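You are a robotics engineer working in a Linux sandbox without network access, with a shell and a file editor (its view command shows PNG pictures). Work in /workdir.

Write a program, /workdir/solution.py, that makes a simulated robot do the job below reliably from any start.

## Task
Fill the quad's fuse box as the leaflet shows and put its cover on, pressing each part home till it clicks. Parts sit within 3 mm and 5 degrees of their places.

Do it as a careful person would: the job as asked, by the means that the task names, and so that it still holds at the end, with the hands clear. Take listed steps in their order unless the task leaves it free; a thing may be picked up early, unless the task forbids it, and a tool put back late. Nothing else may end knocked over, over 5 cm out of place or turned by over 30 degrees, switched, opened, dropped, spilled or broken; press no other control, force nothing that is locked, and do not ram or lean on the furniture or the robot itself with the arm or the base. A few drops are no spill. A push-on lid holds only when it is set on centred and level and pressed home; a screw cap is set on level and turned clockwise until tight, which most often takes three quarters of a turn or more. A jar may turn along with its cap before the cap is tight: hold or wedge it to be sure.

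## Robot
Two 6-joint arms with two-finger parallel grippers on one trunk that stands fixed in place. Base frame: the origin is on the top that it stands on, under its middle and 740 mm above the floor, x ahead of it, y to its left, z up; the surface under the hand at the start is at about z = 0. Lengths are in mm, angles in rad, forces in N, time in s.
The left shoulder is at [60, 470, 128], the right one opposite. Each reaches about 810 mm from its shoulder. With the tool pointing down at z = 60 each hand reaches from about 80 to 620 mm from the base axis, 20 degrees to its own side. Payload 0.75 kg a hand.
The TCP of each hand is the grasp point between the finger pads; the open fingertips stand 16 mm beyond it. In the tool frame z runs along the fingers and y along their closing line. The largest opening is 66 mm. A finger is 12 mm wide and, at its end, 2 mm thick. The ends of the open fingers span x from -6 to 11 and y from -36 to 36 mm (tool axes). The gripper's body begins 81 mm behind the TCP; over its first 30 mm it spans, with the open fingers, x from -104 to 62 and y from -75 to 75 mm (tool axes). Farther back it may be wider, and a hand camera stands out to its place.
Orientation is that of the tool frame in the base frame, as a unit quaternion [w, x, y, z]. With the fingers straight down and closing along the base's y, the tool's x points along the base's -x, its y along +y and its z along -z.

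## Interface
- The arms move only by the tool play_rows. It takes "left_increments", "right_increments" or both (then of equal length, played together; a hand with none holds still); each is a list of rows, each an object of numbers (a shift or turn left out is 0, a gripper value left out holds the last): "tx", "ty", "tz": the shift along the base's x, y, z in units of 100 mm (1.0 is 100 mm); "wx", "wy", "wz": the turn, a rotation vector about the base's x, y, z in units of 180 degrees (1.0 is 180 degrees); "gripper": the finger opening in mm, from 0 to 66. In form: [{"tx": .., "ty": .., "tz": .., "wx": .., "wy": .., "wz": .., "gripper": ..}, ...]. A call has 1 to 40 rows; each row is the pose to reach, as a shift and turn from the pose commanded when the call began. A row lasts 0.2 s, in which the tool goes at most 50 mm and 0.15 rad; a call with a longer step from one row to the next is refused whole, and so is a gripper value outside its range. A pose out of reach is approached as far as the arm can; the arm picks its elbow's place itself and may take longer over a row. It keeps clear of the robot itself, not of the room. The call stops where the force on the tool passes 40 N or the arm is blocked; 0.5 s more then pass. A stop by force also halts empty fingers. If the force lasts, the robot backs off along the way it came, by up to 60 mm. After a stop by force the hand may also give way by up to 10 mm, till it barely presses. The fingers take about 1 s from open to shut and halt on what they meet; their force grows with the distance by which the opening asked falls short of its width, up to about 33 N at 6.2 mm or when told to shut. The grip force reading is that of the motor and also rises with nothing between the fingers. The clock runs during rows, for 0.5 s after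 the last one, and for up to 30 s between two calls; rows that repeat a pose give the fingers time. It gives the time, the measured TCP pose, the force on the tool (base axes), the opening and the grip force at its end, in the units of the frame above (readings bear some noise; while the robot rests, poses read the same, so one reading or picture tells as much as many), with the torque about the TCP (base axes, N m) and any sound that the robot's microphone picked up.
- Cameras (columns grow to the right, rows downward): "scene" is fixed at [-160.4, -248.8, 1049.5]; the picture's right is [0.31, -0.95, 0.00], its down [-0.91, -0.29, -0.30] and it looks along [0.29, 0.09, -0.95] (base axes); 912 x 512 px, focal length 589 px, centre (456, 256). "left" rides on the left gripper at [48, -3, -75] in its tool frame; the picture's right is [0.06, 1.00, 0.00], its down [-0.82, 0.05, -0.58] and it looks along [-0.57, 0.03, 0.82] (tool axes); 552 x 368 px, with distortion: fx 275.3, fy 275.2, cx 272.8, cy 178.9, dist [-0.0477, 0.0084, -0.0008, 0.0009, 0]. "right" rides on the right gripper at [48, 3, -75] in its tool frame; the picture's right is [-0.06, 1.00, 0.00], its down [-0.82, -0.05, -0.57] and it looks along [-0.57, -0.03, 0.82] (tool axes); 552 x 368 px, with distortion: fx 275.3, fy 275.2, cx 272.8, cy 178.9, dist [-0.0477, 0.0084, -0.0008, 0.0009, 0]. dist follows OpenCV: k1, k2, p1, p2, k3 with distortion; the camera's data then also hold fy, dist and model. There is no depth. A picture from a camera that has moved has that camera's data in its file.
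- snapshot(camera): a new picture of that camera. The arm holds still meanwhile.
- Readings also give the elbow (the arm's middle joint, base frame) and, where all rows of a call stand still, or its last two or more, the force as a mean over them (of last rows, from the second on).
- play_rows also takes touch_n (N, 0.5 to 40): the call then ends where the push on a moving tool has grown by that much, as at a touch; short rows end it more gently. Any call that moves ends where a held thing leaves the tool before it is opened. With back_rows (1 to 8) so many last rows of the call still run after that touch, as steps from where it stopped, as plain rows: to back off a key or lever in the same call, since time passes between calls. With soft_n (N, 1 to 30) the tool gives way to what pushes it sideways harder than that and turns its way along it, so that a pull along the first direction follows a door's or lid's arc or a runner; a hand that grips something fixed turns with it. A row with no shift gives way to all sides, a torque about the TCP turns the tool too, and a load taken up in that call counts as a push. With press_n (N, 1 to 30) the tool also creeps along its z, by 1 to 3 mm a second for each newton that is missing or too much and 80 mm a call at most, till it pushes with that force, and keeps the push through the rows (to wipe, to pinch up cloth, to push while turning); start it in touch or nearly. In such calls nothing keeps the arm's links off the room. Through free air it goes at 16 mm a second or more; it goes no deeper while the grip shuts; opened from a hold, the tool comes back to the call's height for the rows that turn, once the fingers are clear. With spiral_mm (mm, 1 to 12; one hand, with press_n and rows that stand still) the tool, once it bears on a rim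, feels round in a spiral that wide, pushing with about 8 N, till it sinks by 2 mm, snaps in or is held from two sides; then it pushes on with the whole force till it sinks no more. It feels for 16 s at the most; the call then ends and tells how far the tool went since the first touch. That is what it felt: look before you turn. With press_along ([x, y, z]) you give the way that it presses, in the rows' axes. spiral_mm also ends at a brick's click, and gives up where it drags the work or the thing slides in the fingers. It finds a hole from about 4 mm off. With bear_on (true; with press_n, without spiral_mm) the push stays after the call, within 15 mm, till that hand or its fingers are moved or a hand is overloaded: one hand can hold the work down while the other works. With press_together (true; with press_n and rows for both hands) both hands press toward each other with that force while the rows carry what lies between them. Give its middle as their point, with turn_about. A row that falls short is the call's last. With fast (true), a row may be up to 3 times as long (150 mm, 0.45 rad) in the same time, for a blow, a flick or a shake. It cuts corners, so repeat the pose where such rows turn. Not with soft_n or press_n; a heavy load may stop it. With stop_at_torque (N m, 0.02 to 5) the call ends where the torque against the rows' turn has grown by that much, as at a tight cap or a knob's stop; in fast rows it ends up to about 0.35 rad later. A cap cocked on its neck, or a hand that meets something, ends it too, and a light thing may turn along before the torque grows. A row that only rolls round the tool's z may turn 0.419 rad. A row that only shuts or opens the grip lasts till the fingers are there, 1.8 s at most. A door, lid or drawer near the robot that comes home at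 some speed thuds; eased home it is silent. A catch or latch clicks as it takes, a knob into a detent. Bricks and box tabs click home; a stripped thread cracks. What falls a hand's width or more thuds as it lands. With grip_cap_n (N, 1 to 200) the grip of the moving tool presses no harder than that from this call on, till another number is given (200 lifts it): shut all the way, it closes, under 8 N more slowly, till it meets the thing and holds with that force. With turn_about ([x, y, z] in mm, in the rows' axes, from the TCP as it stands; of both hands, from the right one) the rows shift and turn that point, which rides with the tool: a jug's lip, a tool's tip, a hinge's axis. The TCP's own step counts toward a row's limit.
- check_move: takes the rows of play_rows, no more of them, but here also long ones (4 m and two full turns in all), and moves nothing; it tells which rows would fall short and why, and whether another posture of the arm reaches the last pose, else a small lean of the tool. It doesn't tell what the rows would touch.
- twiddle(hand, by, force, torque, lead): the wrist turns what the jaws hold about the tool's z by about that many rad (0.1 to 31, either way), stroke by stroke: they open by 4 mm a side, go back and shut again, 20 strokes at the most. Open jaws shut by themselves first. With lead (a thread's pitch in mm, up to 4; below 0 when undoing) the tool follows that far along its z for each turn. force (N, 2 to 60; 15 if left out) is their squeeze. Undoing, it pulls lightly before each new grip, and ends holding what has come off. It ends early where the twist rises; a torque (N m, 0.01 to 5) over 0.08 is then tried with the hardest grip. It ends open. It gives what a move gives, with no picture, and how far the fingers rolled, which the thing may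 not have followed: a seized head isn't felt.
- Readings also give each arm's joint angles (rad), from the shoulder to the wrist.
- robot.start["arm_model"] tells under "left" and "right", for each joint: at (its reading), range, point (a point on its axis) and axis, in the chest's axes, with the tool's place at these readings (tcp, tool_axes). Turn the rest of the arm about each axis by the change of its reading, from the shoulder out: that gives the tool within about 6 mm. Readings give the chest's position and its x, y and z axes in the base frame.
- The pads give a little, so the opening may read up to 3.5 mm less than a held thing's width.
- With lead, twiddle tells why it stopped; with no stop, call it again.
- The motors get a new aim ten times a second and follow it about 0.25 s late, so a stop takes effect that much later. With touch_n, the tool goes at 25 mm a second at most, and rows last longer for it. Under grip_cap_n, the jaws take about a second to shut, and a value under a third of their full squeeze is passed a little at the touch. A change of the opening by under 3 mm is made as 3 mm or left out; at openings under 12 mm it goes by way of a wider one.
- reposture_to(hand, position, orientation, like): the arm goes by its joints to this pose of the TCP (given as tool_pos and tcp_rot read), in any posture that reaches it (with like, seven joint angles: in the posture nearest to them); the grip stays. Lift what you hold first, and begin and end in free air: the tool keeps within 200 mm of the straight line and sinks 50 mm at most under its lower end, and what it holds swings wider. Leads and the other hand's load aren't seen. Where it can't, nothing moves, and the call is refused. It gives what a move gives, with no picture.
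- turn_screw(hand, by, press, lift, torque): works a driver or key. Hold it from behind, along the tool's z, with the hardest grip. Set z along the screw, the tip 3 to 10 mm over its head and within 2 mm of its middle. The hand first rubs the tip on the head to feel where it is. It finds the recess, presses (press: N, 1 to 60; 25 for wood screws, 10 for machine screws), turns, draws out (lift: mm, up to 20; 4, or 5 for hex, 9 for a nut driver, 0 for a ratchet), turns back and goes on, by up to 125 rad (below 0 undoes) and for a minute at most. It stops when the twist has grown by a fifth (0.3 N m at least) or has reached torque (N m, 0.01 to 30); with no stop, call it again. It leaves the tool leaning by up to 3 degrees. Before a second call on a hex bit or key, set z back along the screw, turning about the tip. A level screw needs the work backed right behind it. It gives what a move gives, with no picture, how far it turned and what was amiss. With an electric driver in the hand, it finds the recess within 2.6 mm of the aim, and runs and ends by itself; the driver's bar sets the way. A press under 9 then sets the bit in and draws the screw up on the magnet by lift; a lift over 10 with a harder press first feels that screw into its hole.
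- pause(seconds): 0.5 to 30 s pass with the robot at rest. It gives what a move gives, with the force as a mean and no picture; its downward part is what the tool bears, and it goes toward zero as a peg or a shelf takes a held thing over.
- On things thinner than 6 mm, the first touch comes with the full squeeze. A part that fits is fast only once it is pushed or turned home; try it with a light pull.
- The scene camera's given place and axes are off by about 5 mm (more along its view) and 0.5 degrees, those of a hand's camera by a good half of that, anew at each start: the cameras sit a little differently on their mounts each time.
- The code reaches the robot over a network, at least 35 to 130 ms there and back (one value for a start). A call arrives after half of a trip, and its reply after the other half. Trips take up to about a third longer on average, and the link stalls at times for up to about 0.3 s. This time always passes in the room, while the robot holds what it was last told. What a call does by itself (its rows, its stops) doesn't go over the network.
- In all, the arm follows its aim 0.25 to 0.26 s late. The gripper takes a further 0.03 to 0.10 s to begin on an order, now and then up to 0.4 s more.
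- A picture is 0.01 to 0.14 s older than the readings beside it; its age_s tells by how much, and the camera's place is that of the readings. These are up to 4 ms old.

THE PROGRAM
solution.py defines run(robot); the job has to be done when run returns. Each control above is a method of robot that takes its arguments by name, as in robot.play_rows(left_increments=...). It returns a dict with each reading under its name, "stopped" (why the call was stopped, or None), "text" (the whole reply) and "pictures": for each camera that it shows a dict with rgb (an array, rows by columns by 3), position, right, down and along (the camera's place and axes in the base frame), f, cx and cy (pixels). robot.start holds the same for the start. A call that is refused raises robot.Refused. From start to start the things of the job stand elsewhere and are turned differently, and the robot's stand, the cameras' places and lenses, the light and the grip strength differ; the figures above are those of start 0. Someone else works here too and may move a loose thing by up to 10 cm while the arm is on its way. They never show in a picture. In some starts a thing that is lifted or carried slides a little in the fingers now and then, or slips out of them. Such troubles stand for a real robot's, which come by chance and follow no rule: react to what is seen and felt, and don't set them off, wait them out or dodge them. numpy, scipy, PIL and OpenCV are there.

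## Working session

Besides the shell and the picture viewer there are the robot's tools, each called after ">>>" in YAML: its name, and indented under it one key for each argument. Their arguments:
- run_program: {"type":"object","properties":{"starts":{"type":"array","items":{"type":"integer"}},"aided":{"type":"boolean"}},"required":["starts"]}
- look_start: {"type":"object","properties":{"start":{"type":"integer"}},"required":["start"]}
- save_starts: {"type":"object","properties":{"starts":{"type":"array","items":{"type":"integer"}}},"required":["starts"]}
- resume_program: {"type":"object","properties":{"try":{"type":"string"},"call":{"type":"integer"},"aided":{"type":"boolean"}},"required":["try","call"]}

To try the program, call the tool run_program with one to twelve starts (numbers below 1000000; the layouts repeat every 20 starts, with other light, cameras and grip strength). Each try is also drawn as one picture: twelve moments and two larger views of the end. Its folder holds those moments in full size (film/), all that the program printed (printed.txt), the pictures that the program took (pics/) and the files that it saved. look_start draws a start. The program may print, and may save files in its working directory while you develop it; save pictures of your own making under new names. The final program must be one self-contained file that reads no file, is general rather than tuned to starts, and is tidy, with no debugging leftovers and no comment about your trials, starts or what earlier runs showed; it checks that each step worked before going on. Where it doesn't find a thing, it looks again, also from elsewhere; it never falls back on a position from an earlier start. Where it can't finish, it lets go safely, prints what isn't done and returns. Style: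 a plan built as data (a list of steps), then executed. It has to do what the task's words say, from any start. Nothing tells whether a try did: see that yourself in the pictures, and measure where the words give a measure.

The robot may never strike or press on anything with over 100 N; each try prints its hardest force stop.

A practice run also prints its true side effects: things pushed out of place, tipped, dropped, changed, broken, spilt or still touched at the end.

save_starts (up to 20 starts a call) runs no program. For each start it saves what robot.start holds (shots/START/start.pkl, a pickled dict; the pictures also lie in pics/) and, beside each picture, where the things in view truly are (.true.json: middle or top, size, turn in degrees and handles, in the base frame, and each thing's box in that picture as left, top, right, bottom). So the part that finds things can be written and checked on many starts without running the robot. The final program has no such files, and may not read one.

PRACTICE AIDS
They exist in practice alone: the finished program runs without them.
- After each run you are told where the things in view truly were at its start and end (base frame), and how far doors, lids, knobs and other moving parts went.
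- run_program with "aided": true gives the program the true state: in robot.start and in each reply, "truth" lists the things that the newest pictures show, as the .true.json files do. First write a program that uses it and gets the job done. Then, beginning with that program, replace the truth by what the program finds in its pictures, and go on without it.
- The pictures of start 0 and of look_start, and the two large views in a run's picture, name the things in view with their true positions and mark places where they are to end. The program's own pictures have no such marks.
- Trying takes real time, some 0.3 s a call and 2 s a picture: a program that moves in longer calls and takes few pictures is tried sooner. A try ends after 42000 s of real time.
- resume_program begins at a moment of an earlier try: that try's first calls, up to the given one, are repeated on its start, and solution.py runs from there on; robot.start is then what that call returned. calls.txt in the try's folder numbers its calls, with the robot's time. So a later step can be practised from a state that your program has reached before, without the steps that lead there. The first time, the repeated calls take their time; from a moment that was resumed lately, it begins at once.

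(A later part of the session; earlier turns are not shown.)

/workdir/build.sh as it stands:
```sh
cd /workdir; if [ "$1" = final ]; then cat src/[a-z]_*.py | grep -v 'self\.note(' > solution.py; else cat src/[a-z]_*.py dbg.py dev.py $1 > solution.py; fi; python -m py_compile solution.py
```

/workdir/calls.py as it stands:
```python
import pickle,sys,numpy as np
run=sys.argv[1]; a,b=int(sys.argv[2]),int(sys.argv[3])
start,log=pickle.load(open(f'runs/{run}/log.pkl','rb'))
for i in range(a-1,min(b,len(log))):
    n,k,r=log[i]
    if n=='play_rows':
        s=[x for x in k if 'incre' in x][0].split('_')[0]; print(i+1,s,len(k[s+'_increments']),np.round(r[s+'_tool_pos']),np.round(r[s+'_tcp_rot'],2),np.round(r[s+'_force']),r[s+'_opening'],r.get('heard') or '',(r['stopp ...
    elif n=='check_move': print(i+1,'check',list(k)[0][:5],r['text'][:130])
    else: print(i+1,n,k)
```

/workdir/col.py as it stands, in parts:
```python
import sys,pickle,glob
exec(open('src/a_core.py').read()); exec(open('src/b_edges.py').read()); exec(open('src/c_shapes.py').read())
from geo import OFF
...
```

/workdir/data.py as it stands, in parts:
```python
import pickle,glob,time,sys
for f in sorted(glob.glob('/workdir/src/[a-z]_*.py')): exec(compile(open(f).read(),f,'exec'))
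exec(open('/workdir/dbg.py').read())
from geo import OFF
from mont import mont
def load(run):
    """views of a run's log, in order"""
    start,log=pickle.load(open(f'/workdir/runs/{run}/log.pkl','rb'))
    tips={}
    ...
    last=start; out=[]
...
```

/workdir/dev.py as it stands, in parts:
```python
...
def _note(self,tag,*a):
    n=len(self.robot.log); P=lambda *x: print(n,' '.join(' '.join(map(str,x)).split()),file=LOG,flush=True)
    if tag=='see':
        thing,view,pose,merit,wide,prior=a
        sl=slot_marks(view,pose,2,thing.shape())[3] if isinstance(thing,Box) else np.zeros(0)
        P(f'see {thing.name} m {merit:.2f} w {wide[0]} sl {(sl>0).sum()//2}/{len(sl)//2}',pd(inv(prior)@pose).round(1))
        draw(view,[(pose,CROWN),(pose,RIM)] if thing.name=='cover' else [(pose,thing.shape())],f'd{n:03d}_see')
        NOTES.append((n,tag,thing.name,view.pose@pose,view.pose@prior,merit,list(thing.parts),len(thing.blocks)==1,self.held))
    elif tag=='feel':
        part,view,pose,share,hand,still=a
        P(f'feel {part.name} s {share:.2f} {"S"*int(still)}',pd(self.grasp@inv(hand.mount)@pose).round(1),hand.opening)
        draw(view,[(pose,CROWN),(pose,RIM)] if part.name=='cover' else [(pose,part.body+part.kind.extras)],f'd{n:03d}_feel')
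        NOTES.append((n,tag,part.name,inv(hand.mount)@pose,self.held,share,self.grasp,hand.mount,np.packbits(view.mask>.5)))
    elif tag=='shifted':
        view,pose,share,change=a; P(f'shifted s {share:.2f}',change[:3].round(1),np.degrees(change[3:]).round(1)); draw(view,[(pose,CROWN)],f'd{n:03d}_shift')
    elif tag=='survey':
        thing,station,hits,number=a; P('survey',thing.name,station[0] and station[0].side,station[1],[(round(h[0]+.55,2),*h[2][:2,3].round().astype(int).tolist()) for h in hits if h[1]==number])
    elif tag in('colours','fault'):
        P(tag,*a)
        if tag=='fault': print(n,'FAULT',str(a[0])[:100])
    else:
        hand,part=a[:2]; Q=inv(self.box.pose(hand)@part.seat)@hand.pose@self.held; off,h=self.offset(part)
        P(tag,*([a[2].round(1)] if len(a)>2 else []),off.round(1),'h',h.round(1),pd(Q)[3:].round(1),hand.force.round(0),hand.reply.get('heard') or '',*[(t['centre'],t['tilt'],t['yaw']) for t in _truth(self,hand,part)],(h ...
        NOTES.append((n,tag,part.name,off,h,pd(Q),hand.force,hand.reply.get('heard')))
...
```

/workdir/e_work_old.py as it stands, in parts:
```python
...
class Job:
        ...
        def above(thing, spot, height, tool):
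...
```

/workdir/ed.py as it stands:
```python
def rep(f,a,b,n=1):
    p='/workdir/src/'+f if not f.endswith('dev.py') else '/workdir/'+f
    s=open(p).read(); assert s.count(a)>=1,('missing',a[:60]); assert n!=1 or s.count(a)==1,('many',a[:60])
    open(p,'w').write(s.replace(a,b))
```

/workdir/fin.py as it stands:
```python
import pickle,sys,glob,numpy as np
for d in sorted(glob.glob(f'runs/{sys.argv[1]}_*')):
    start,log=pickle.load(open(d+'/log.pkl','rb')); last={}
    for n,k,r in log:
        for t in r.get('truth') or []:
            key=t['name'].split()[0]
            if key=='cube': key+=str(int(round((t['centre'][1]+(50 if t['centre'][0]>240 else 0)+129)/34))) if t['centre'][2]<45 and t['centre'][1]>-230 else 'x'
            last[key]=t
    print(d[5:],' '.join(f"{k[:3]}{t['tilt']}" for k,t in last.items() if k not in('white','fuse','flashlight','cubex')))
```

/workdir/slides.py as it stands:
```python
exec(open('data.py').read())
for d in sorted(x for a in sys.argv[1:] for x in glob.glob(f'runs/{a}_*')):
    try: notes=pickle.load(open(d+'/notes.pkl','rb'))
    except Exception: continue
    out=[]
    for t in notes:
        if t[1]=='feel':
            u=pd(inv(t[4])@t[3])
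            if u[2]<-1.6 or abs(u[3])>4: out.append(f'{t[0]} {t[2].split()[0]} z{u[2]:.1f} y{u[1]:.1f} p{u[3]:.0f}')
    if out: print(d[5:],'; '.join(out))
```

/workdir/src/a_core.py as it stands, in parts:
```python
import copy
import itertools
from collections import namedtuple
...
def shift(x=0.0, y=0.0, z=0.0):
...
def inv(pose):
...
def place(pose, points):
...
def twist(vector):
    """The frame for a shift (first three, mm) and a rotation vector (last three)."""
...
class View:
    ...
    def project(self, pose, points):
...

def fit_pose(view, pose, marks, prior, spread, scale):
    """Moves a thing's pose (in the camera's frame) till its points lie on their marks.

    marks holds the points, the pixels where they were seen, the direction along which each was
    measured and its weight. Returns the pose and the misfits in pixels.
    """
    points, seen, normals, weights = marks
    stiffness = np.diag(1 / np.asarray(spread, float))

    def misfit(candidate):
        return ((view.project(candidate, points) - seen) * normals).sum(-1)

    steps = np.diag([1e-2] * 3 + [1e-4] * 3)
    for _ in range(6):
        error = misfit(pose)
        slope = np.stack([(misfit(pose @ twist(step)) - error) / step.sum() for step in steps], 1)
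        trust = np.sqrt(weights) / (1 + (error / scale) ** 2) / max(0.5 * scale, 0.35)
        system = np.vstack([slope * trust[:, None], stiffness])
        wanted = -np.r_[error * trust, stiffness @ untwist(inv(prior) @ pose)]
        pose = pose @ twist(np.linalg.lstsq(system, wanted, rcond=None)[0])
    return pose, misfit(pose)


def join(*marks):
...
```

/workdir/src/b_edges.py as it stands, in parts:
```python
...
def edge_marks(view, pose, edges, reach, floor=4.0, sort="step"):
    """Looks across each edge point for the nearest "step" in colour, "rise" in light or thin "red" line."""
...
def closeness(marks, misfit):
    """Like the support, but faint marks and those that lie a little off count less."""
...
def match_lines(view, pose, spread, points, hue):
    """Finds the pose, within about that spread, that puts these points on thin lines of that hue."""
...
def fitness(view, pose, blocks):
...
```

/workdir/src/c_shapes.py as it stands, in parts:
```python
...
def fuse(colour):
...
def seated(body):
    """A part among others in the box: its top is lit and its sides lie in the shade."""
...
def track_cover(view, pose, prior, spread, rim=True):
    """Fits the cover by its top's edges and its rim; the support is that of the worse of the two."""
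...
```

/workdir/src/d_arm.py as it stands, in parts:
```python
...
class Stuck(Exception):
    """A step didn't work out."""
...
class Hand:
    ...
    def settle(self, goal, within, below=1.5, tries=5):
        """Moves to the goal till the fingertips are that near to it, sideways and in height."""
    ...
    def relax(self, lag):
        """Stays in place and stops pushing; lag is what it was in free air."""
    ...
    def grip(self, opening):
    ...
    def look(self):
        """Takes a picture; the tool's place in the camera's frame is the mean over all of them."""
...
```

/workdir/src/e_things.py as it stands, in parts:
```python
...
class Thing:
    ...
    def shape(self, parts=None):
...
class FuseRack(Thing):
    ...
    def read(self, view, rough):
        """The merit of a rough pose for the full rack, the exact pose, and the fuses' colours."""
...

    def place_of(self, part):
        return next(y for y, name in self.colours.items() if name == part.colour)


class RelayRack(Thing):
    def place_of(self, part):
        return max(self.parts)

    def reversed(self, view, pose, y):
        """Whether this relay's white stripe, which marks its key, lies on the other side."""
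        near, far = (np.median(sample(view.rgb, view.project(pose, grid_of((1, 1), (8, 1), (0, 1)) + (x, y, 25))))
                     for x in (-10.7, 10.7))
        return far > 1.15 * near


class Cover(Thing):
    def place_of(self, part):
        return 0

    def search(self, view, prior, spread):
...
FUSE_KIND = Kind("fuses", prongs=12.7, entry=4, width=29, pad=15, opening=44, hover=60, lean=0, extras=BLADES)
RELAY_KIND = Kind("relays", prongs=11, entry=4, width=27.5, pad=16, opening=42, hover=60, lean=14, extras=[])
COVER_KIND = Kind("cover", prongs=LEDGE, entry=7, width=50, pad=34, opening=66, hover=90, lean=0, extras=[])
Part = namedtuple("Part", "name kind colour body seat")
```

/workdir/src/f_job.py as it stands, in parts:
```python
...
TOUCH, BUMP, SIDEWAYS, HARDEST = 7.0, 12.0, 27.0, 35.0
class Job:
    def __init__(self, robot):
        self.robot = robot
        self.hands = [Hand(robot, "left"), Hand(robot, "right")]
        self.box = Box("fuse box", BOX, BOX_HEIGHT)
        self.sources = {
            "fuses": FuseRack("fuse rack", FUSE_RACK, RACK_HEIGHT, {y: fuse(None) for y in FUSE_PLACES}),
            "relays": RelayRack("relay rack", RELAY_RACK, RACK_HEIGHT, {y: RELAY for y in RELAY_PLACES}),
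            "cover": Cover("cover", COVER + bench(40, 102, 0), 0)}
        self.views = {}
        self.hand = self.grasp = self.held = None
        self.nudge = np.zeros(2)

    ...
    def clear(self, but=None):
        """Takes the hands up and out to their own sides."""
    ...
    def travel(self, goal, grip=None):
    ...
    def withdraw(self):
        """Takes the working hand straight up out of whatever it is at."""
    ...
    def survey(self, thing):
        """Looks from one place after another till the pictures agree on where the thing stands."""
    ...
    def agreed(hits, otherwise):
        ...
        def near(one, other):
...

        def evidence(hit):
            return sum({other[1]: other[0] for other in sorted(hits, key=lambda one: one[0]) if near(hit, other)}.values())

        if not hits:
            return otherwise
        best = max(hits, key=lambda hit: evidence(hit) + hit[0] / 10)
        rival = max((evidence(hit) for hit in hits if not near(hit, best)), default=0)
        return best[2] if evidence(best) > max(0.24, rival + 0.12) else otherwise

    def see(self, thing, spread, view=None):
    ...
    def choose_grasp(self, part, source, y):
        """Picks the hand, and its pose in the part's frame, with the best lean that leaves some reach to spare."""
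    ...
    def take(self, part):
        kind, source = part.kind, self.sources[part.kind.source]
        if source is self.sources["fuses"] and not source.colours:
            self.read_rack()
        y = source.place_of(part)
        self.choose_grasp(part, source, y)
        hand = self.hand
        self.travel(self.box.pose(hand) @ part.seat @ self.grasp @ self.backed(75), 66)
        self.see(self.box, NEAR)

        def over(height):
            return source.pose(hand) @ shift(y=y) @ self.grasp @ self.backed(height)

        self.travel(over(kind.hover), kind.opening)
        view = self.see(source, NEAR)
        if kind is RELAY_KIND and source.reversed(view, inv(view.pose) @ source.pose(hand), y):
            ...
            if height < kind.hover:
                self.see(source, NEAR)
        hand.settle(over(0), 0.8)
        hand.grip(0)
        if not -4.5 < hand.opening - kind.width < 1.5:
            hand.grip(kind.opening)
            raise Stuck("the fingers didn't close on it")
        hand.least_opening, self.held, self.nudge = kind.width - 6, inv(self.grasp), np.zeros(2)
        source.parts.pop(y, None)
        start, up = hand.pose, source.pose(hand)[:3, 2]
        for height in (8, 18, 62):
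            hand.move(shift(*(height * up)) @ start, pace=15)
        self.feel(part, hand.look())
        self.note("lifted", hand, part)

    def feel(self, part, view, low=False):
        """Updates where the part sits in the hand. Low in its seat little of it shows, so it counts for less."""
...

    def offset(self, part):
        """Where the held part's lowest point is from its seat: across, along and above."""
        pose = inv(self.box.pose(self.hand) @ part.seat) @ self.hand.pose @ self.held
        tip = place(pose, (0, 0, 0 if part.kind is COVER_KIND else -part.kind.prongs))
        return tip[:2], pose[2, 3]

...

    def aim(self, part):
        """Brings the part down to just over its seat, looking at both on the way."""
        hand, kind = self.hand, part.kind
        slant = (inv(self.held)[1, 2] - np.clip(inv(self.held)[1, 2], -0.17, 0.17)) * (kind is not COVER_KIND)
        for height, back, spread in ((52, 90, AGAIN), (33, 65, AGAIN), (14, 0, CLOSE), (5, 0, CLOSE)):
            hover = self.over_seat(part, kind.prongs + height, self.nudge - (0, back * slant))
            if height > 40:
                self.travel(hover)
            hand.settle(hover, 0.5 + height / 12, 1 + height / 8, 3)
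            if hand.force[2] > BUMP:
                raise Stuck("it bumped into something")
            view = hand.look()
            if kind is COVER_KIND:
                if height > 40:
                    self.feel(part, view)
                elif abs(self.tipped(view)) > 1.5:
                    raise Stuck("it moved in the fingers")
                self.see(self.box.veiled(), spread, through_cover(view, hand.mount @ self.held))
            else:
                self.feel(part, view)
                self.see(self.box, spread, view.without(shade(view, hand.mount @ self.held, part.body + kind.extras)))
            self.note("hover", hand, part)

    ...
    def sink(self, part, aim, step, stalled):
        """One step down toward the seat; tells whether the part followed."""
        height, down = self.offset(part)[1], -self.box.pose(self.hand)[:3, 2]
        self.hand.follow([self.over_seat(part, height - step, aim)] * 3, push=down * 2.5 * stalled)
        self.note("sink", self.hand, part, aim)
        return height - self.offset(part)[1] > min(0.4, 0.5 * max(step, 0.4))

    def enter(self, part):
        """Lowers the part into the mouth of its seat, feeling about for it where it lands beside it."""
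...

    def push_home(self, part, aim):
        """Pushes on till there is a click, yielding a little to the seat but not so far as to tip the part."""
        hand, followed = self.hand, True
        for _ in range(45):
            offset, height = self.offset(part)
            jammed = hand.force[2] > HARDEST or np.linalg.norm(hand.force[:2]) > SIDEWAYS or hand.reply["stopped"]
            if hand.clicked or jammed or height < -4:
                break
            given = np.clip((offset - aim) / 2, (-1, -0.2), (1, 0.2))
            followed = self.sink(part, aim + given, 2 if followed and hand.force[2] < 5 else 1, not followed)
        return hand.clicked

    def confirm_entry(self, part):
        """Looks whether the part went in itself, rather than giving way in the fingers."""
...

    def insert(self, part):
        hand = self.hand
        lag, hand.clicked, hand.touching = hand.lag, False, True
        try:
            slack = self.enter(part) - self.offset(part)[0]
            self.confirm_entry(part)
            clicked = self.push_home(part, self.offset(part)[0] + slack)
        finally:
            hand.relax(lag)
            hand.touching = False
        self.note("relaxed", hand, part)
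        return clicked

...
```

```bash
cd /workdir && python - <<'E'
from ed import rep
rep('e_things.py','''    def place_of(self, part):
        return 0

''','''    def place_of(self, part):
        return 0

    def appraise(self, view, pose):
        """Much on the bench is as grey as the cover, so its red rim and its top's edges have to show too."""
        pose, score = super().appraise(view, pose)
        if score < 0.45:
            return pose, score
        scores = []
        for y in (0, -30, 30):
            rough = match_lines(view, pose @ shift(y=y), (5, 15, 8, 0.04, 0.03, 0.06), RIM[0], REDNESS)
            fine = track_cover(view, rough, rough, (4, 8, 8, 0.04, 0.04, 0.04))[0]
            rim, crown = edge_marks(view, fine, RIM, 2, 0.6, "red"), edge_marks(view, fine, CROWN, 2, 1.8)
            lines = [closeness(marks, misfits(view, fine, marks) / 1.5) for marks in (rim, rim, crown)]
            shown = min(1, np.sqrt(len(rim[0]) / 100))
            scores.append((fine, 0.06 + shown * np.mean(lines + [fitness(view, fine, self.shape())])))
        return max(scores, key=lambda one: one[1])

''')
rep('a_core.py','''def fit_pose(view''','''def misfits(view, pose, marks):
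    return ((view.project(pose, marks[0]) - marks[1]) * marks[2]).sum(-1)


def fit_pose(view''')
rep('a_core.py','''    points, seen, normals, weights = marks
    stiffness = np.diag(1 / np.asarray(spread, float))

    def misfit(candidate):
        return ((view.project(candidate, points) - seen) * normals).sum(-1)

    steps = np.diag([1e-2] * 3 + [1e-4] * 3)
    for _ in range(6):
        error = misfit(pose)
        slope = np.stack([(misfit(pose @ twist(step)) - error) / step.sum() for step in steps], 1)
        trust = np.sqrt(weights) /''','''    stiffness, steps = np.diag(1 / np.asarray(spread, float)), np.diag([1e-2] * 3 + [1e-4] * 3)
    for _ in range(6):
        error = misfits(view, pose, marks)
        slope = np.stack([(misfits(view, pose @ twist(step), marks) - error) / step.sum() for step in steps], 1)
        trust = np.sqrt(marks[3]) /''')
rep('a_core.py','return pose, misfit(pose)','return pose, misfits(view, pose, marks)')
rep('f_job.py','''        def evidence(hit):
            return sum({other[1]: other[0] for other in sorted(hits, key=lambda one: one[0]) if near(hit, other)}.values())

        if not hits:
            return otherwise
        best = max(hits, key=lambda hit: evidence(hit) + hit[0] / 10)
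        rival = max((evidence(hit) for hit in hits if not near(hit, best)), default=0)
        return best[2] if evidence(best) > max(0.24, rival + 0.12) else otherwise
''','''        def evidence(hit, among):
            return sum({one[1]: one[0] for one in sorted(among, key=lambda one: one[0]) if near(hit, one)}.values())

        if not hits:
            return otherwise
        best = max(hits, key=lambda hit: evidence(hit, hits) + hit[0] / 10)
        rest = [hit for hit in hits if not near(hit, best)]
        rival = max((evidence(hit, rest) for hit in rest), default=0)
        return best[2] if evidence(best, hits) > max(0.24, rival + 0.12) else otherwise
''')
s=open('src/f_job.py').read()
a=s.index('    def offset(self, part)'); b=s.index('    def aim(self')
s=s[:a]+'''    def seat(self, part):
        return (self.sources[part.kind.source] if part is self.back else self.box).pose(self.hand) @ part.seat

    def offset(self, part):
        """Where the held part's lowest point is from its seat: across, along and above."""
        pose = inv(self.seat(part)) @ self.hand.pose @ self.held
        tip = place(pose, (0, 0, 0 if part.kind is COVER_KIND else -part.kind.prongs))
        return tip[:2], pose[2, 3]

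    def over_seat(self, part, height, aim=(0, 0)):
        return self.seat(part) @ shift(*aim, height) @ inv(self.held)

'''+s[b:]
s=s.replace("-self.box.pose(self.hand)[:3, 2]","-self.seat(part)[:3, 2]")
s=s.replace("def push_home(self, part, aim):","def push_home(self, part, aim, hardest):").replace("hand.force[2] > HARDEST or","hand.force[2] > hardest or")
a=s.index('    def insert(self, part)')
s=s[:a]+'''    @contextlib.contextmanager
    def in_touch(self):
        """Lets the hand bear on things, and takes its push off again afterwards."""
        hand = self.hand
        lag, hand.clicked, hand.touching = hand.lag, False, True
        try:
            yield
        finally:
            hand.relax(lag)
            hand.touching = False

    def insert(self, part):
        with self.in_touch():
            slack = self.enter(part) - self.offset(part)[0]
            self.confirm_entry(part)
            self.push_home(part, self.offset(part)[0] + slack, HARDEST)
        self.note("relaxed", self.hand, part)
        if not self.hand.clicked:
            raise Stuck("it doesn't click")
        if part.kind is not COVER_KIND:
            self.feel(part, self.hand.look(), low=True)
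            self.note("clicked", self.hand, part)

    def release(self, part):
        self.hand.grip(part.kind.opening)
        self.held = None
        self.withdraw()

    def fit(self, part):
        if self.held is None:
            self.take(part)
        self.aim(part)
        self.insert(part)
        self.release(part)
        if part.kind is not COVER_KIND:
            self.box.parts[part.seat[1, 3]] = seated(part.body)

    # ------------------------------------------------------------ trying again

    def put_back(self):
        """Returns the held part to where it came from."""
        part, source = self.back, self.sources[self.back.kind.source]
        self.withdraw()
        self.travel(self.over_seat(part, part.kind.prongs + 45))
        self.hand.settle(self.over_seat(part, part.kind.prongs + 5), 0.8)
        self.nudge = np.zeros(2)
        with self.in_touch():
            self.push_home(part, self.enter(part), BUMP)
        self.release(part)
        if part.kind is not COVER_KIND:
            source.parts[part.seat[1, 3]] = part.body

    def attempt(self, action, *arguments):
        """Does a step, starting it over after a fault; tells what is wrong if it can't be done."""
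        trouble = None
        for number in range(8):
            try:
                if trouble:
                    self.recover(trouble, afresh=number % 3 == 0)
                action(self, *arguments)
                return None
            except (Stuck, self.robot.Refused, np.linalg.LinAlgError) as fault:
                trouble = fault
                self.note("fault", fault)
        return trouble

    def recover(self, trouble, afresh):
        if isinstance(trouble, Slipped):
            self.held = None
        self.withdraw()
        if afresh and self.held is not None:
            self.put_back()
        if isinstance(trouble, Lost) and self.held is None:
            self.survey(trouble.thing)

    def give_up(self):
        """Sets down whatever is held and takes the hands clear."""
        for action in (Job.withdraw, Job.put_back, Job.clear):
            with contextlib.suppress(Stuck, self.robot.Refused):
                if action is not Job.put_back or self.held is not None:
                    action(self)

    def find(self, name):
        self.survey(self.sources.get(name, self.box))


def plan():
    """The leaflet's steps, in its order."""
    fuses = [Part(name + " fuse", FUSE_KIND, name, fuse(COLOURS[name]), shift(y=FUSE_WAYS[name]))
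             for name in ("yellow", "red", "green", "orange", "blue")]
    relays = [Part(name + " relay", RELAY_KIND, None, RELAY, shift(y=y)) for name, y in zip(("winch", "lamps"), RELAY_WAYS)]
    cover = Part("cover", COVER_KIND, None, COVER, shift(z=-LEDGE))
    return ([("find the " + name, Job.find, name) for name in ("box", "fuses", "relays")]
            + [("fit the " + part.name, Job.fit, part) for part in fuses + relays]
            + [("find the cover", Job.find, "cover"), ("fit the cover", Job.fit, cover), ("take the hands clear", Job.clear)])


def run(robot):
    job, steps = Job(robot), plan()
    for number, (_, *step) in enumerate(steps):
        trouble = job.attempt(*step)
        if trouble:
            job.give_up()
            print(f"Stopped: {trouble}. Not done:", ", ".join(left[0] for left in steps[number:-1]))
            return
    print("The fuse box is filled and covered.")
'''
s=s.replace("self.hand = self.grasp = self.held = None","self.hand = self.grasp = self.held = self.back = None")
s=s.replace('''        source.parts.pop(y, None)
''','''        self.back = part._replace(seat=shift(y=y))
        source.parts.pop(y, None)
''')
s=s.replace('''        self.choose_grasp(part, source, y)
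        hand = self.hand
''','''        self.choose_grasp(part, source, y)
        hand, self.views = self.hand, {}
''')
open('src/f_job.py','w').write(s)
rep('a_core.py','import copy\n','import contextlib\nimport copy\n')
rep('dev.py','Q=inv(self.box.pose(hand)@part.seat)@','Q=inv(self.seat(part))@')
E
cat > t_put.py <<'E'

_aim=Job.aim; DONE=set()
def _aim2(self,part):
    _aim(self,part)
    if part.name in ('yellow fuse','winch relay','cover') and part.name not in DONE:
        DONE.add(part.name); self.put_back(); print('put back',part.name,len(self.robot.log)); raise Stuck('test')
Job.aim=_aim2
E
sh build.sh t_put.py
```

```text
(no output)
```

>>> run_program:
  starts: [29,31]
  aided: true

```text
start 29: the program ran to its end; ended at 831 s after 608 calls; force stops 0; side effects: none; picture: runs/021_start29/film.png
truly, at the start (base frame, mm): yellow maxi fuse middle [128.0, 100.0, 23.0], turned -90.0 degrees; green maxi fuse middle [128.0, 220.0, 23.0], turned -90.0 degrees; orange maxi fuse middle [128.0, 60.0, 23.0], turned -90.0 degrees; red maxi fuse middle [128.0, 140.0, 23.0], turned -90.0 degrees; blue maxi fuse middle [128.0, 260.0, 23.0], turned -90.0 degrees; cube relay middle [103.0, -281.0, 26.0], turned -90.0 degrees; cube relay middle [103.0, -339.0, 26.0], turned -90.0 degrees; clear fuse cover middle [238.0, -345.0, 23.0], turned -110.0 degrees; fuse box leaflet middle [440.0, -320.0, 133.0], turned -85.0 degrees; white maxi fuse middle [128.0, 180.0, 23.0], turned -90.0 degrees; flashlight middle [438.0, 485.0, 22.0], turned -35.0 degrees
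truly, at the end (base frame, mm): yellow maxi fuse middle [129.0, -47.0, 37.0], turned -90.0 degrees; green maxi fuse middle [129.0, -101.0, 38.0], turned -90.0 degrees; orange maxi fuse middle [129.0, -83.0, 38.0], turned -90.0 degrees; red maxi fuse middle [129.0, -29.0, 38.0], turned -90.0 degrees; blue maxi fuse middle [128.0, -65.0, 38.0], turned -90.0 degrees; cube relay middle [128.0, -129.0, 41.0], turned -90.0 degrees; cube relay middle [128.0, -162.0, 41.0], turned -91.0 degrees; clear fuse cover middle [128.0, -100.0, 40.0], turned -90.0 degrees; fuse box leaflet middle [440.0, -320.0, 133.0], turned -85.0 degrees; flashlight middle [438.0, 485.0, 22.0], turned -35.0 degrees; white maxi fuse middle [128.0, 180.0, 23.0], turned -90.0 degrees
put back yellow fuse 61
61 FAULT test
put back winch relay 373
373 FAULT test
put back cover 554
554 FAULT test
The fuse box is filled and covered.
cpu 191

start 31: the program ran to its end; ended at 909 s after 652 calls; force stops 0; side effects: none; picture: runs/021_start31/film.png
truly, at the start (base frame, mm): yellow maxi fuse middle [278.0, 50.0, 23.0], turned -90.0 degrees; green maxi fuse middle [278.0, 170.0, 23.0], turned -90.0 degrees; orange maxi fuse middle [278.0, 10.0, 23.0], turned -90.0 degrees; red maxi fuse middle [278.0, 90.0, 23.0], turned -90.0 degrees; blue maxi fuse middle [278.0, 210.0, 23.0], turned -90.0 degrees; cube relay middle [253.0, -331.0, 26.0], turned -90.0 degrees; cube relay middle [253.0, -389.0, 26.0], turned -90.0 degrees; clear fuse cover middle [335.0, -393.0, 23.0], turned -84.0 degrees; white maxi fuse middle [278.0, 130.0, 23.0], turned -90.0 degrees; fuse box leaflet middle [559.0, -379.0, 133.0], turned -106.0 degrees
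truly, at the end (base frame, mm): yellow maxi fuse middle [277.0, -97.0, 38.0], turned -90.0 degrees; green maxi fuse middle [277.0, -151.0, 38.0], turned -90.0 degrees; orange maxi fuse middle [278.0, -133.0, 38.0], turned -90.0 degrees; red maxi fuse middle [277.0, -79.0, 38.0], turned -90.0 degrees; blue maxi fuse middle [277.0, -115.0, 38.0], turned -90.0 degrees; cube relay middle [278.0, -179.0, 40.0], turned -91.0 degrees; cube relay middle [278.0, -213.0, 40.0], turned -90.0 degrees; clear fuse cover middle [278.0, -150.0, 40.0], turned -90.0 degrees; fuse box leaflet middle [559.0, -379.0, 133.0], turned -106.0 degrees; white maxi fuse middle [278.0, 130.0, 23.0], turned -90.0 degrees
put back yellow fuse 69
69 FAULT test
220 FAULT the hand doesn't get there
put back winch relay 422
422 FAULT test
put back cover 594
594 FAULT test
The fuse box is filled and covered.
cpu 221
```

```bash
cd /workdir && python fin.py 021; python slides.py 021; grep -hE "clicked|survey cover" runs/021_*/notes.txt | cut -c1-120; awk '$1>=205 && $1<=224' runs/021_start31/notes.txt | cut -c1-150; python calls.py 021_start31 210 221
```

```text
021_start29 yel0 gre0 ora0 red0 blu0 cle0 cub1 cub3
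021_start31 yel0 gre1 ora0 red1 blu1 cle0 cub1 cub1
021_start29 469 lamps z-2.1 y2.3 p4; 521 cover z-3.5 y0.2 p0
021_start31 395 winch z-2.4 y-0.2 p-1
114 clicked [-0.1 -0.3] h -0.3 [-0.1 0.1 -0.1] [ 0. -2. -1.] ([129.0, -47.0, 37.0], 0, -90.0)
165 clicked [-0.1 -0.4] h -0.9 [-0.1 -0.1 -0. ] [-0. -1. -1.] ([129.0, -29.0, 38.0], 0, -90.0)
218 clicked [-0.2 -0.2] h 0.7 [-0.1 0.1 0.1] [ 1. -7. 4.] ([129.0, -101.0, 38.0], 1, -90.0)
268 clicked [-0. 0.1] h 0.3 [ 0.1 -0.2 0. ] [ 0. 3. -6.] ([129.0, -83.0, 38.0], 1, -90.0)
319 clicked [-0.8 -0.1] h 0.5 [-0.2 -0.2 0. ] [ 2. -6. 2.] ([128.0, -65.0, 38.0], 0, -90.0)
423 clicked [-0.5 0. ] h 0.2 [-0.1 -0.1 0.2] [-1. 1. 0.] ([128.0, -129.0, 41.0], 1, -90.0)
494 clicked [-0.9 -1.6] h 0.4 [-3.2 0. -0.8] [0. 2. 0.] ([128.0, -129.0, 41.0], 1, -90.0)
499 survey cover None None [(np.float64(0.88), 229, -343), (np.float64(0.89), 231, -347)]
126 clicked [-0.2 -0.2] h 0.1 [ 0.2 0.2 -0. ] [-1. 2. -4.] ([277.0, -97.0, 38.0], 1, -90.0)
181 clicked [-0.1 -0.3] h 0.7 [0.1 0.3 0.2] [ 3. -5. 1.] ([277.0, -79.0, 38.0], 1, -90.0)
255 clicked [ 0.1 -0.8] h -0.0 [-0.3 0.1 0.1] [-1. 2. -3.] ([277.0, -151.0, 38.0], 1, -90.0)
311 clicked [ 0.1 -0. ] h 0.6 [-0.4 0. 0.2] [ 3. -8. 4.] ([278.0, -133.0, 38.0], 0, -90.0)
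368 clicked [-0. -1.1] h 0.6 [-1.3 0.2 0.1] [ 4. -9. 2.] ([277.0, -115.0, 38.0], 1, -90.0)
476 clicked [-0.8 1.2] h -0.3 [-0.1 0.2 -0.3] [ 0. -1. -0.] ([278.0, -179.0, 40.0], 1, -91.0)
534 clicked [-0.7 1.2] h -0.5 [1.1 0.7 0.1] [ 2. 3. -6.] ([278.0, -213.0, 40.0], 1, -90.0)
539 survey cover None None [(np.float64(0.86), 346, -399), (np.float64(0.86), 345, -399)]
208 feel green fuse s 0.75 [0. 0.1 0.3 0.4 0.3 0.3] 28.5
208 lifted [ 11.1 317.8] h 44.9 [-1.1 -0.4 0.7] [ 0. 0. -3.] ([283.0, 170.0, 85.0], 0, -90.0)
212 feel green fuse s 0.64 S [-0. 0.2 0.3 0.5 0.2 0.5] 28.5
212 see fuse box m 2.49 w 2.5 sl 2/2 [-0.6 0.7 0.6 -0.2 -0.4 -0.1]
212 hover [-0.1 28.1] h 64.3 [0.1 0.4 0.1] [ 4. -8. 2.] ([278.0, -122.0, 103.0], 0, -90.0)
214 feel green fuse s 0.61 S [-0.1 0.3 0.4 0.4 0.6 0.4] 28.5
214 see fuse box m 2.57 w 2.5 sl 4/4 [ 1. -0.6 -1.1 0.1 0.2 0. ]
214 hover [-1. 25.7] h 49.1 [-0.4 -0.3 -0.1] [ 1. -1. 3.] ([277.0, -125.0, 87.0], 1, -91.0)
217 feel green fuse s 0.71 S [-0. 0.1 0.3 0.3 0.3 0.4] 28.5
217 see fuse box m 2.43 w 1 sl 2/2 [ 0.3 -0.5 0.5 0.1 0.4 -0. ]
217 hover [ 0.8 -0.2] h 28.8 [-0.2 -0.4 0.3] [-1. 2. -2.] ([279.0, -151.0, 67.0], 0, -90.0)
220 fault the hand doesn't get there
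210 left 2 [ 283. -116.  120.] [ 0.17  0.67  0.7  -0.19] [ 4. -8.  0.] 28.5  
211 left 2 [ 281. -116.  121.] [ 0.17  0.67  0.7  -0.19] [ 4. -8.  2.] 28.5  
212 snapshot {'camera': 'left'}
213 left 3 [ 280. -119.  105.] [ 0.18  0.67  0.69 -0.19] [ 1. -1.  3.] 28.5  
214 snapshot {'camera': 'left'}
215 left 5 [ 280. -145.   79.] [ 0.17  0.67  0.7  -0.19] [-3.  8. -1.] 28.5  
216 left 2 [ 282. -146.   85.] [ 0.17  0.67  0.7  -0.19] [-1.  2. -2.] 28.5  
217 snapshot {'camera': 'left'}
218 left 3 [ 281. -144.   73.] [ 0.17  0.67  0.7  -0.19] [ 1. -1.  1.] 28.5  
219 left 2 [ 281. -146.   72.] [ 0.17  0.67  0.69 -0.2 ] [-3.  8. -0.] 28.5  
220 left 2 [ 282. -147.   81.] [ 0.17  0.67  0.7  -0.2 ] [-2.  3. -2.] 28.5  
221 left 4 [ 282. -147.   89.] [ 0.17  0.67  0.7  -0.2 ] [-1.  2. -2.] 28.5  
```

```bash
cd /workdir && awk '$1>=455 && $1<=495' runs/021_start29/notes.txt | cut -c1-100; cd runs/021_start29 && python - <<'E'
import cv2,numpy as np,glob
ims=[]
for f in sorted(glob.glob('d*_feel.jpg')):
    n=int(f[1:4])
    if 455<n<495: im=cv2.imread(f); c=im[60:440,400:720].copy(); cv2.putText(c,str(n),(5,20),0,.7,(255,255,255),2); ims.append(c)
cv2.imwrite('/workdir/v/a.png',np.hstack(ims[:6]))
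E
```

```text
455 see relay rack m 1.69 w 4 sl 0/0 [-1.5 -1. 0.3 0. 0.1 0.2]
461 feel lamps relay s 0.78 [ 0. -1. -0.1 -0.7 -0.1 -0. ] 26.8
461 lifted [ -29.4 -180.5] h 58.4 [ 0.1 -0.6 0.7] [ 1. 0. -3.] ([100.0, -342.0, 88.0], 1, -90.0)
465 feel lamps relay s 0.73 S [ 0.2 -0.9 0.2 -0.5 -0.5 -0. ] 26.8
465 see fuse box m 2.31 w 2.5 sl 0/0 [-0. -1.6 -0.3 -0.3 -0. 0.2]
465 hover [0.8 1.2] h 61.9 [ 0.5 0. -0.2] [-1. 4. -1.] ([130.0, -162.0, 103.0], 1, -90.0)
467 feel lamps relay s 0.72 S [ 0.1 -0.9 -0.1 -0.5 -0.4 -0.1] 26.8
467 see fuse box m 2.36 w 2.5 sl 0/0 [-1.3 -0.7 -0.1 -0. 0.2 0.2]
467 hover [1.6 1. ] h 46.2 [ 0. -0.4 -0.3] [0. 1. 2.] ([130.0, -162.0, 87.0], 1, -90.0)
469 feel lamps relay s 0.77 [-0.6 1.3 -2.1 3.3 0.4 -0.3] 26.8
469 see fuse box m 2.31 w 1 sl 0/0 [-0.8 -1.3 0.1 0.1 -0.1 -0. ]
469 hover [-1.5 3.9] h 22.6 [ 3.9 1.1 -0.1] [-0. 0. 0.] ([128.0, -162.0, 66.0], 1, -90.0)
472 feel lamps relay s 0.71 [-0.1 -0.9 -0. -0.5 0.3 -0.2] 26.8
472 see fuse box m 2.31 w 1 sl 0/0 [-0.7 0.3 -0.5 0. 0.1 0.1]
472 hover [ 1.2 -3.2] h 18.4 [-4. -0.5 0.4] [-0. -4. -0.] ([130.0, -165.0, 60.0], 4, -90.0)
473 sink [0. 0.] [0.2 0.9] h 18.6 [-0.2 -0.1 -0. ] [ 0. 4. -1.] ([129.0, -162.0, 59.0], 0, -90.0)
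474 sink [0. 0.] [-0.2 -0.6] h 16.6 [-0.2 0. -0. ] [ 0. 4. -1.] ([128.0, -163.0, 57.0], 0, -90.0)
475 sink [0. 0.] [ 0.2 -0.2] h 15.6 [ 0.2 0.3 -0.1] [0. 1. 1.] ([129.0, -163.0, 56.0], 1, -90.0)
476 sink [0. 0.] [-0.9 0.4] h 14.5 [ 0.2 -0.1 -0.1] [-0. -2. -0.] ([128.0, -162.0, 55.0], 0, -90.0)
477 sink [0. 0.] [ 0.8 -0.9] h 13.5 [-0.4 0. -0. ] [-1. -4. -1.] ([129.0, -163.0, 54.0], 1, -90.0)
478 sink [0. 0.] [-0.1 0.4] h 12.8 [ 0.1 -0.1 -0. ] [ 1. 4. -1.] ([129.0, -162.0, 54.0], 0, -90.0)
479 sink [0. 0.] [-0.2 -0.6] h 10.7 [-0.1 0. 0.5] [-0. 0. 1.] ([129.0, -162.0, 51.0], 0, -89.0)
480 sink [0. 0.] [-0. -0.1] h 9.5 [ 0.2 -0.1 -0.2] [-0. 1. 2.] ([129.0, -162.0, 50.0], 0, -90.0)
481 sink [0. 0.] [-0.8 -0.9] h 8.3 [-0.2 0.2 -0.4] [-3. -6. 2.] ([128.0, -163.0, 49.0], 1, -90.0)
482 sink [0. 0.] [-0.6 -0.9] h 8.0 [-0.3 0.1 0.3] [-4. -9. 2.] ([128.0, -163.0, 49.0], 1, -90.0)
483 sink [0. 0.] [-0.8 -1.1] h 6.7 [-0.3 0.1 -0.1] [-3. -4. 6.] ([128.0, -129.0, 41.0], 1, -90.0)
484 feel lamps relay s 0.75 S [-0. -0.9 0.1 -0.5 0.1 -0.1] 26.8
485 sink [-0.5 -0.8] [-0.8 -1.1] h 6.3 [-0.3 0. -0. ] [-4. -4. 8.] ([128.0, -129.0, 41.0], 1, -90.0)
486 sink [-0.6 -0.8] [-0.9 -1.2] h 5.4 [0. 0.1 0. ] [-5. -5. 10.] ([128.0, -129.0, 41.0], 1, -90.0)
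487 sink [-0.6 -0.8] [-0.8 -1.3] h 5.0 [-0.1 -0. -0.5] [ -5. -11. 11.] ([128.0, -129.0, 41.0], 1, -9
488 sink [-0.6 -0.8] [-1.1 -1.2] h 3.9 [0. 0.1 0.3] [-5. -7. 17.] ([128.0, -129.0, 41.0], 1, -90.0)
489 sink [-0.7 -0.8] [-0.9 -1.1] h 3.7 [ 0.1 -0. -0. ] [ -6. -12. 15.] ([128.0, -129.0, 41.0], 1, -9
490 sink [-0.6 -0.8] [-0.8 -0.9] h 3.3 [0. 0.1 0.3] [ -7. -12. 18.] ([128.0, -129.0, 41.0], 1, -90.0
491 sink [-0.6 -0.7] [-0.7 -0.6] h 3.1 [0. 0.1 0.3] [ -6. -12. 19.] ([128.0, -129.0, 41.0], 1, -90.0
492 sink [-0.5 -0.6] [-0.8 -0.4] h -0.1 [-0.2 -0.1 -0.7] [ -7. -15. 18.] snap ([128.0, -129.0, 41.0]
493 relaxed [-0.9 -0.3] h -0.0 [-0.3 -0. -0.8] [0. 2. 0.] ([128.0, -129.0, 41.0], 1, -90.0)
494 feel lamps relay s 0.74 [-0. -1.7 0.5 -3.3 0.2 -0.2] 26.8
494 clicked [-0.9 -1.6] h 0.4 [-3.2 0. -0.8] [0. 2. 0.] ([128.0, -129.0, 41.0], 1, -90.0)
```

View /workdir/v/a.png

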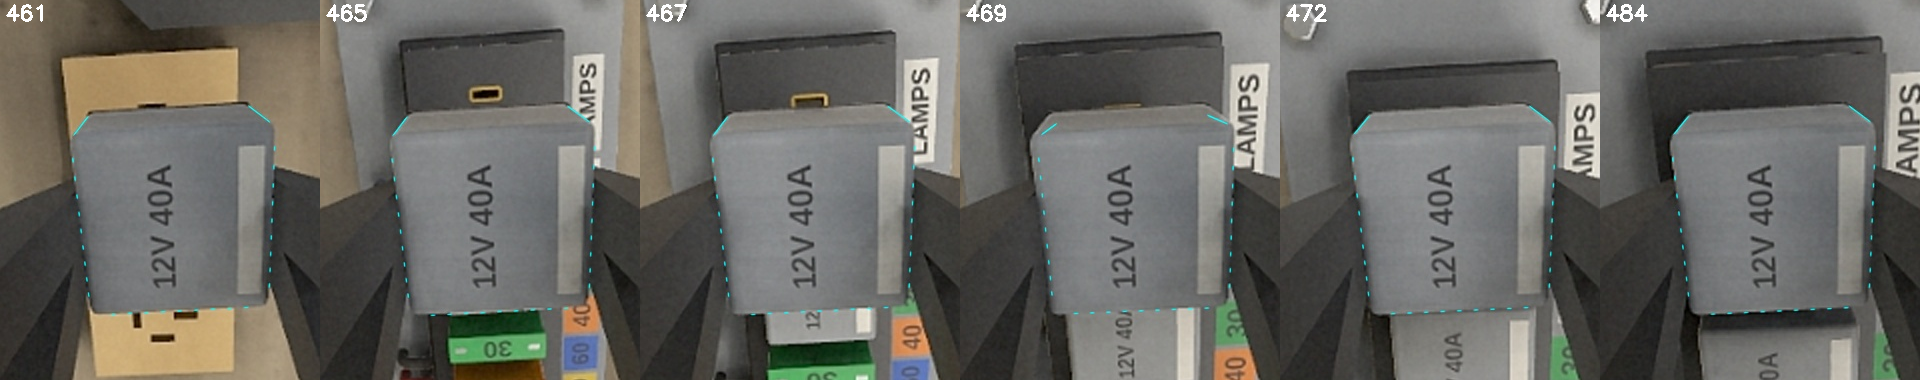

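```bash
cd /workdir && python - <<'E'
import pickle,glob,numpy as np
for d in sorted(glob.glob('runs/01[789]_*')+glob.glob('runs/021_*')):
    notes=pickle.load(open(d+'/notes.pkl','rb')); L={}
    for t in notes:
        if t[1]=='feel': L[t[2].split()[0]]=int(round(np.degrees(np.arctan2(t[6][1,2],-t[6][2,2]))))
    print(d[5:],*L.values())
E
python calls.py 021_start29 426 445 | cut -c1-150
```

```text
017_start21 0 0 -10 0 0 15 0 0
017_start22 0 0 -10 -10 0 15 0 0
017_start24 0 0 -10 -10 0 15 0 0
017_start26 0 0 -10 -10 0 15
017_start31 -25 -10 -30
017_start32 -20 -10 -30 0 -20 15 15 0
017_start34 -20 -10 -30 -25 -25 15 15 0
017_start36 -20 -10 -30 0 -20 15 15 0
018_start23 0 0 -10 -5 0 15 -10 0
018_start26 0 0 -10 -5 0 15 0 0
018_start27 0 0 -10 -5 0 15 -10 0
018_start28 0 0 -10 -5 0 15 0 0
018_start31 -25 -15 -35
018_start32 -15 -15 -35 0 -25 15 15 0
018_start46 0 0 -10 -5 0 15 0 0
018_start51 -20 -15 -35 -25 -25 15 15 0
019_start29
019_start31 -20 -10 -30 -25 -20 15 15 0
019_start32 -15 -10 -35 0 -25 15 15 0
019_start45 0 0 -15 -10 -5 15 15 0
019_start54 -15 -10 -30 0 -25 15 15 0
019_start56 -15 -10 -30 0 -20 15 15 0
021_start29 0 0 -10 -5 0 15 -10 0
021_start31 -15 -10 -30 -25 -20 15 15 0
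426 right 6 [ 120. -113.  118.] [-0.14  0.7  -0.68 -0.14] [ 1. -0. -2.] 42.0  
427 check right right hand would fall short: row 1, 3 (row 1: the arm would meet the robot's body; short by 19.0 mm and 0.0 rad; another posture o
428 check right right hand would fall short: row 1, 3 (row 1: the arm would meet the robot's body; short by 14.0 mm and 0.0 rad; another posture o
429 check right right hand would fall short: row 1, 3, 4 (row 1: the arm would meet the robot's body; short by 25.0 mm and 0.0 rad; another postur
430 check right right hand would fall short: row 1, 3 (row 1: the arm would meet the robot's body; short by 8.0 mm and 0.0 rad; another posture of
431 check right right hand would fall short: row 1, 2, 3, 4 (row 1: the arm would meet the robot's body; short by 37.0 mm and 0.017 rad; another p
432 check right right hand would fall short: row 1, 3 (row 1: the arm would meet the robot's body; short by 4.0 mm and 0.0 rad; another posture of
433 check right right hand would fall short: row 1, 2, 3, 4 (row 1: the arm would meet the robot's body; short by 52.0 mm and 0.035 rad; another p
434 check right right hand would fall short: row 1, 2, 3, 4 (row 1: the arm would meet the robot's body; short by 65.0 mm and 0.07 rad; another po
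435 check right right hand would fall short: row 3 (row 3: the arm would meet the robot's body; short by 6.0 mm and 0.0 rad; another posture of th
436 check right right hand would fall short: row 1, 3, 4 (row 1: the arm would meet the robot's body; short by 6.0 mm and 0.0 rad; another posture
437 check right right hand would fall short: row 3, 4 (row 3: the arm would meet the robot's body; short by 22.0 mm and 0.0 rad; another posture o
438 check right right hand would fall short: row 1, 3, 4 (row 1: the arm would meet the robot's body; short by 12.0 mm and 0.0 rad; another postur
439 check right right hand would fall short: row 3 (row 3: the arm would meet the robot's body; short by 11.0 mm and 0.0 rad; another posture of t
440 check right right hand would fall short: row 1, 2, 3, 4 (row 1: the arm would meet the robot's body; short by 25.0 mm and 0.017 rad; another p
441 check right right hand would fall short: row 3 (row 3: the arm would meet the robot's body; short by 5.0 mm and 0.0 rad; another posture of th
442 check right right hand would fall short: row 1, 2, 3, 4, 5 (row 1: the arm would meet the robot's body; short by 40.0 mm and 0.035 rad; anothe
443 check right right hand would fall short: row 1, 2, 3, 4, 5 (row 1: the arm would meet the robot's body; short by 53.0 mm and 0.052 rad; anothe
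444 check right every row is in reach
445 right 8 [ 119. -151.  154.] [-0.03 -0.7   0.71 -0.05] [-1. -4. -1.] 66.0  
```

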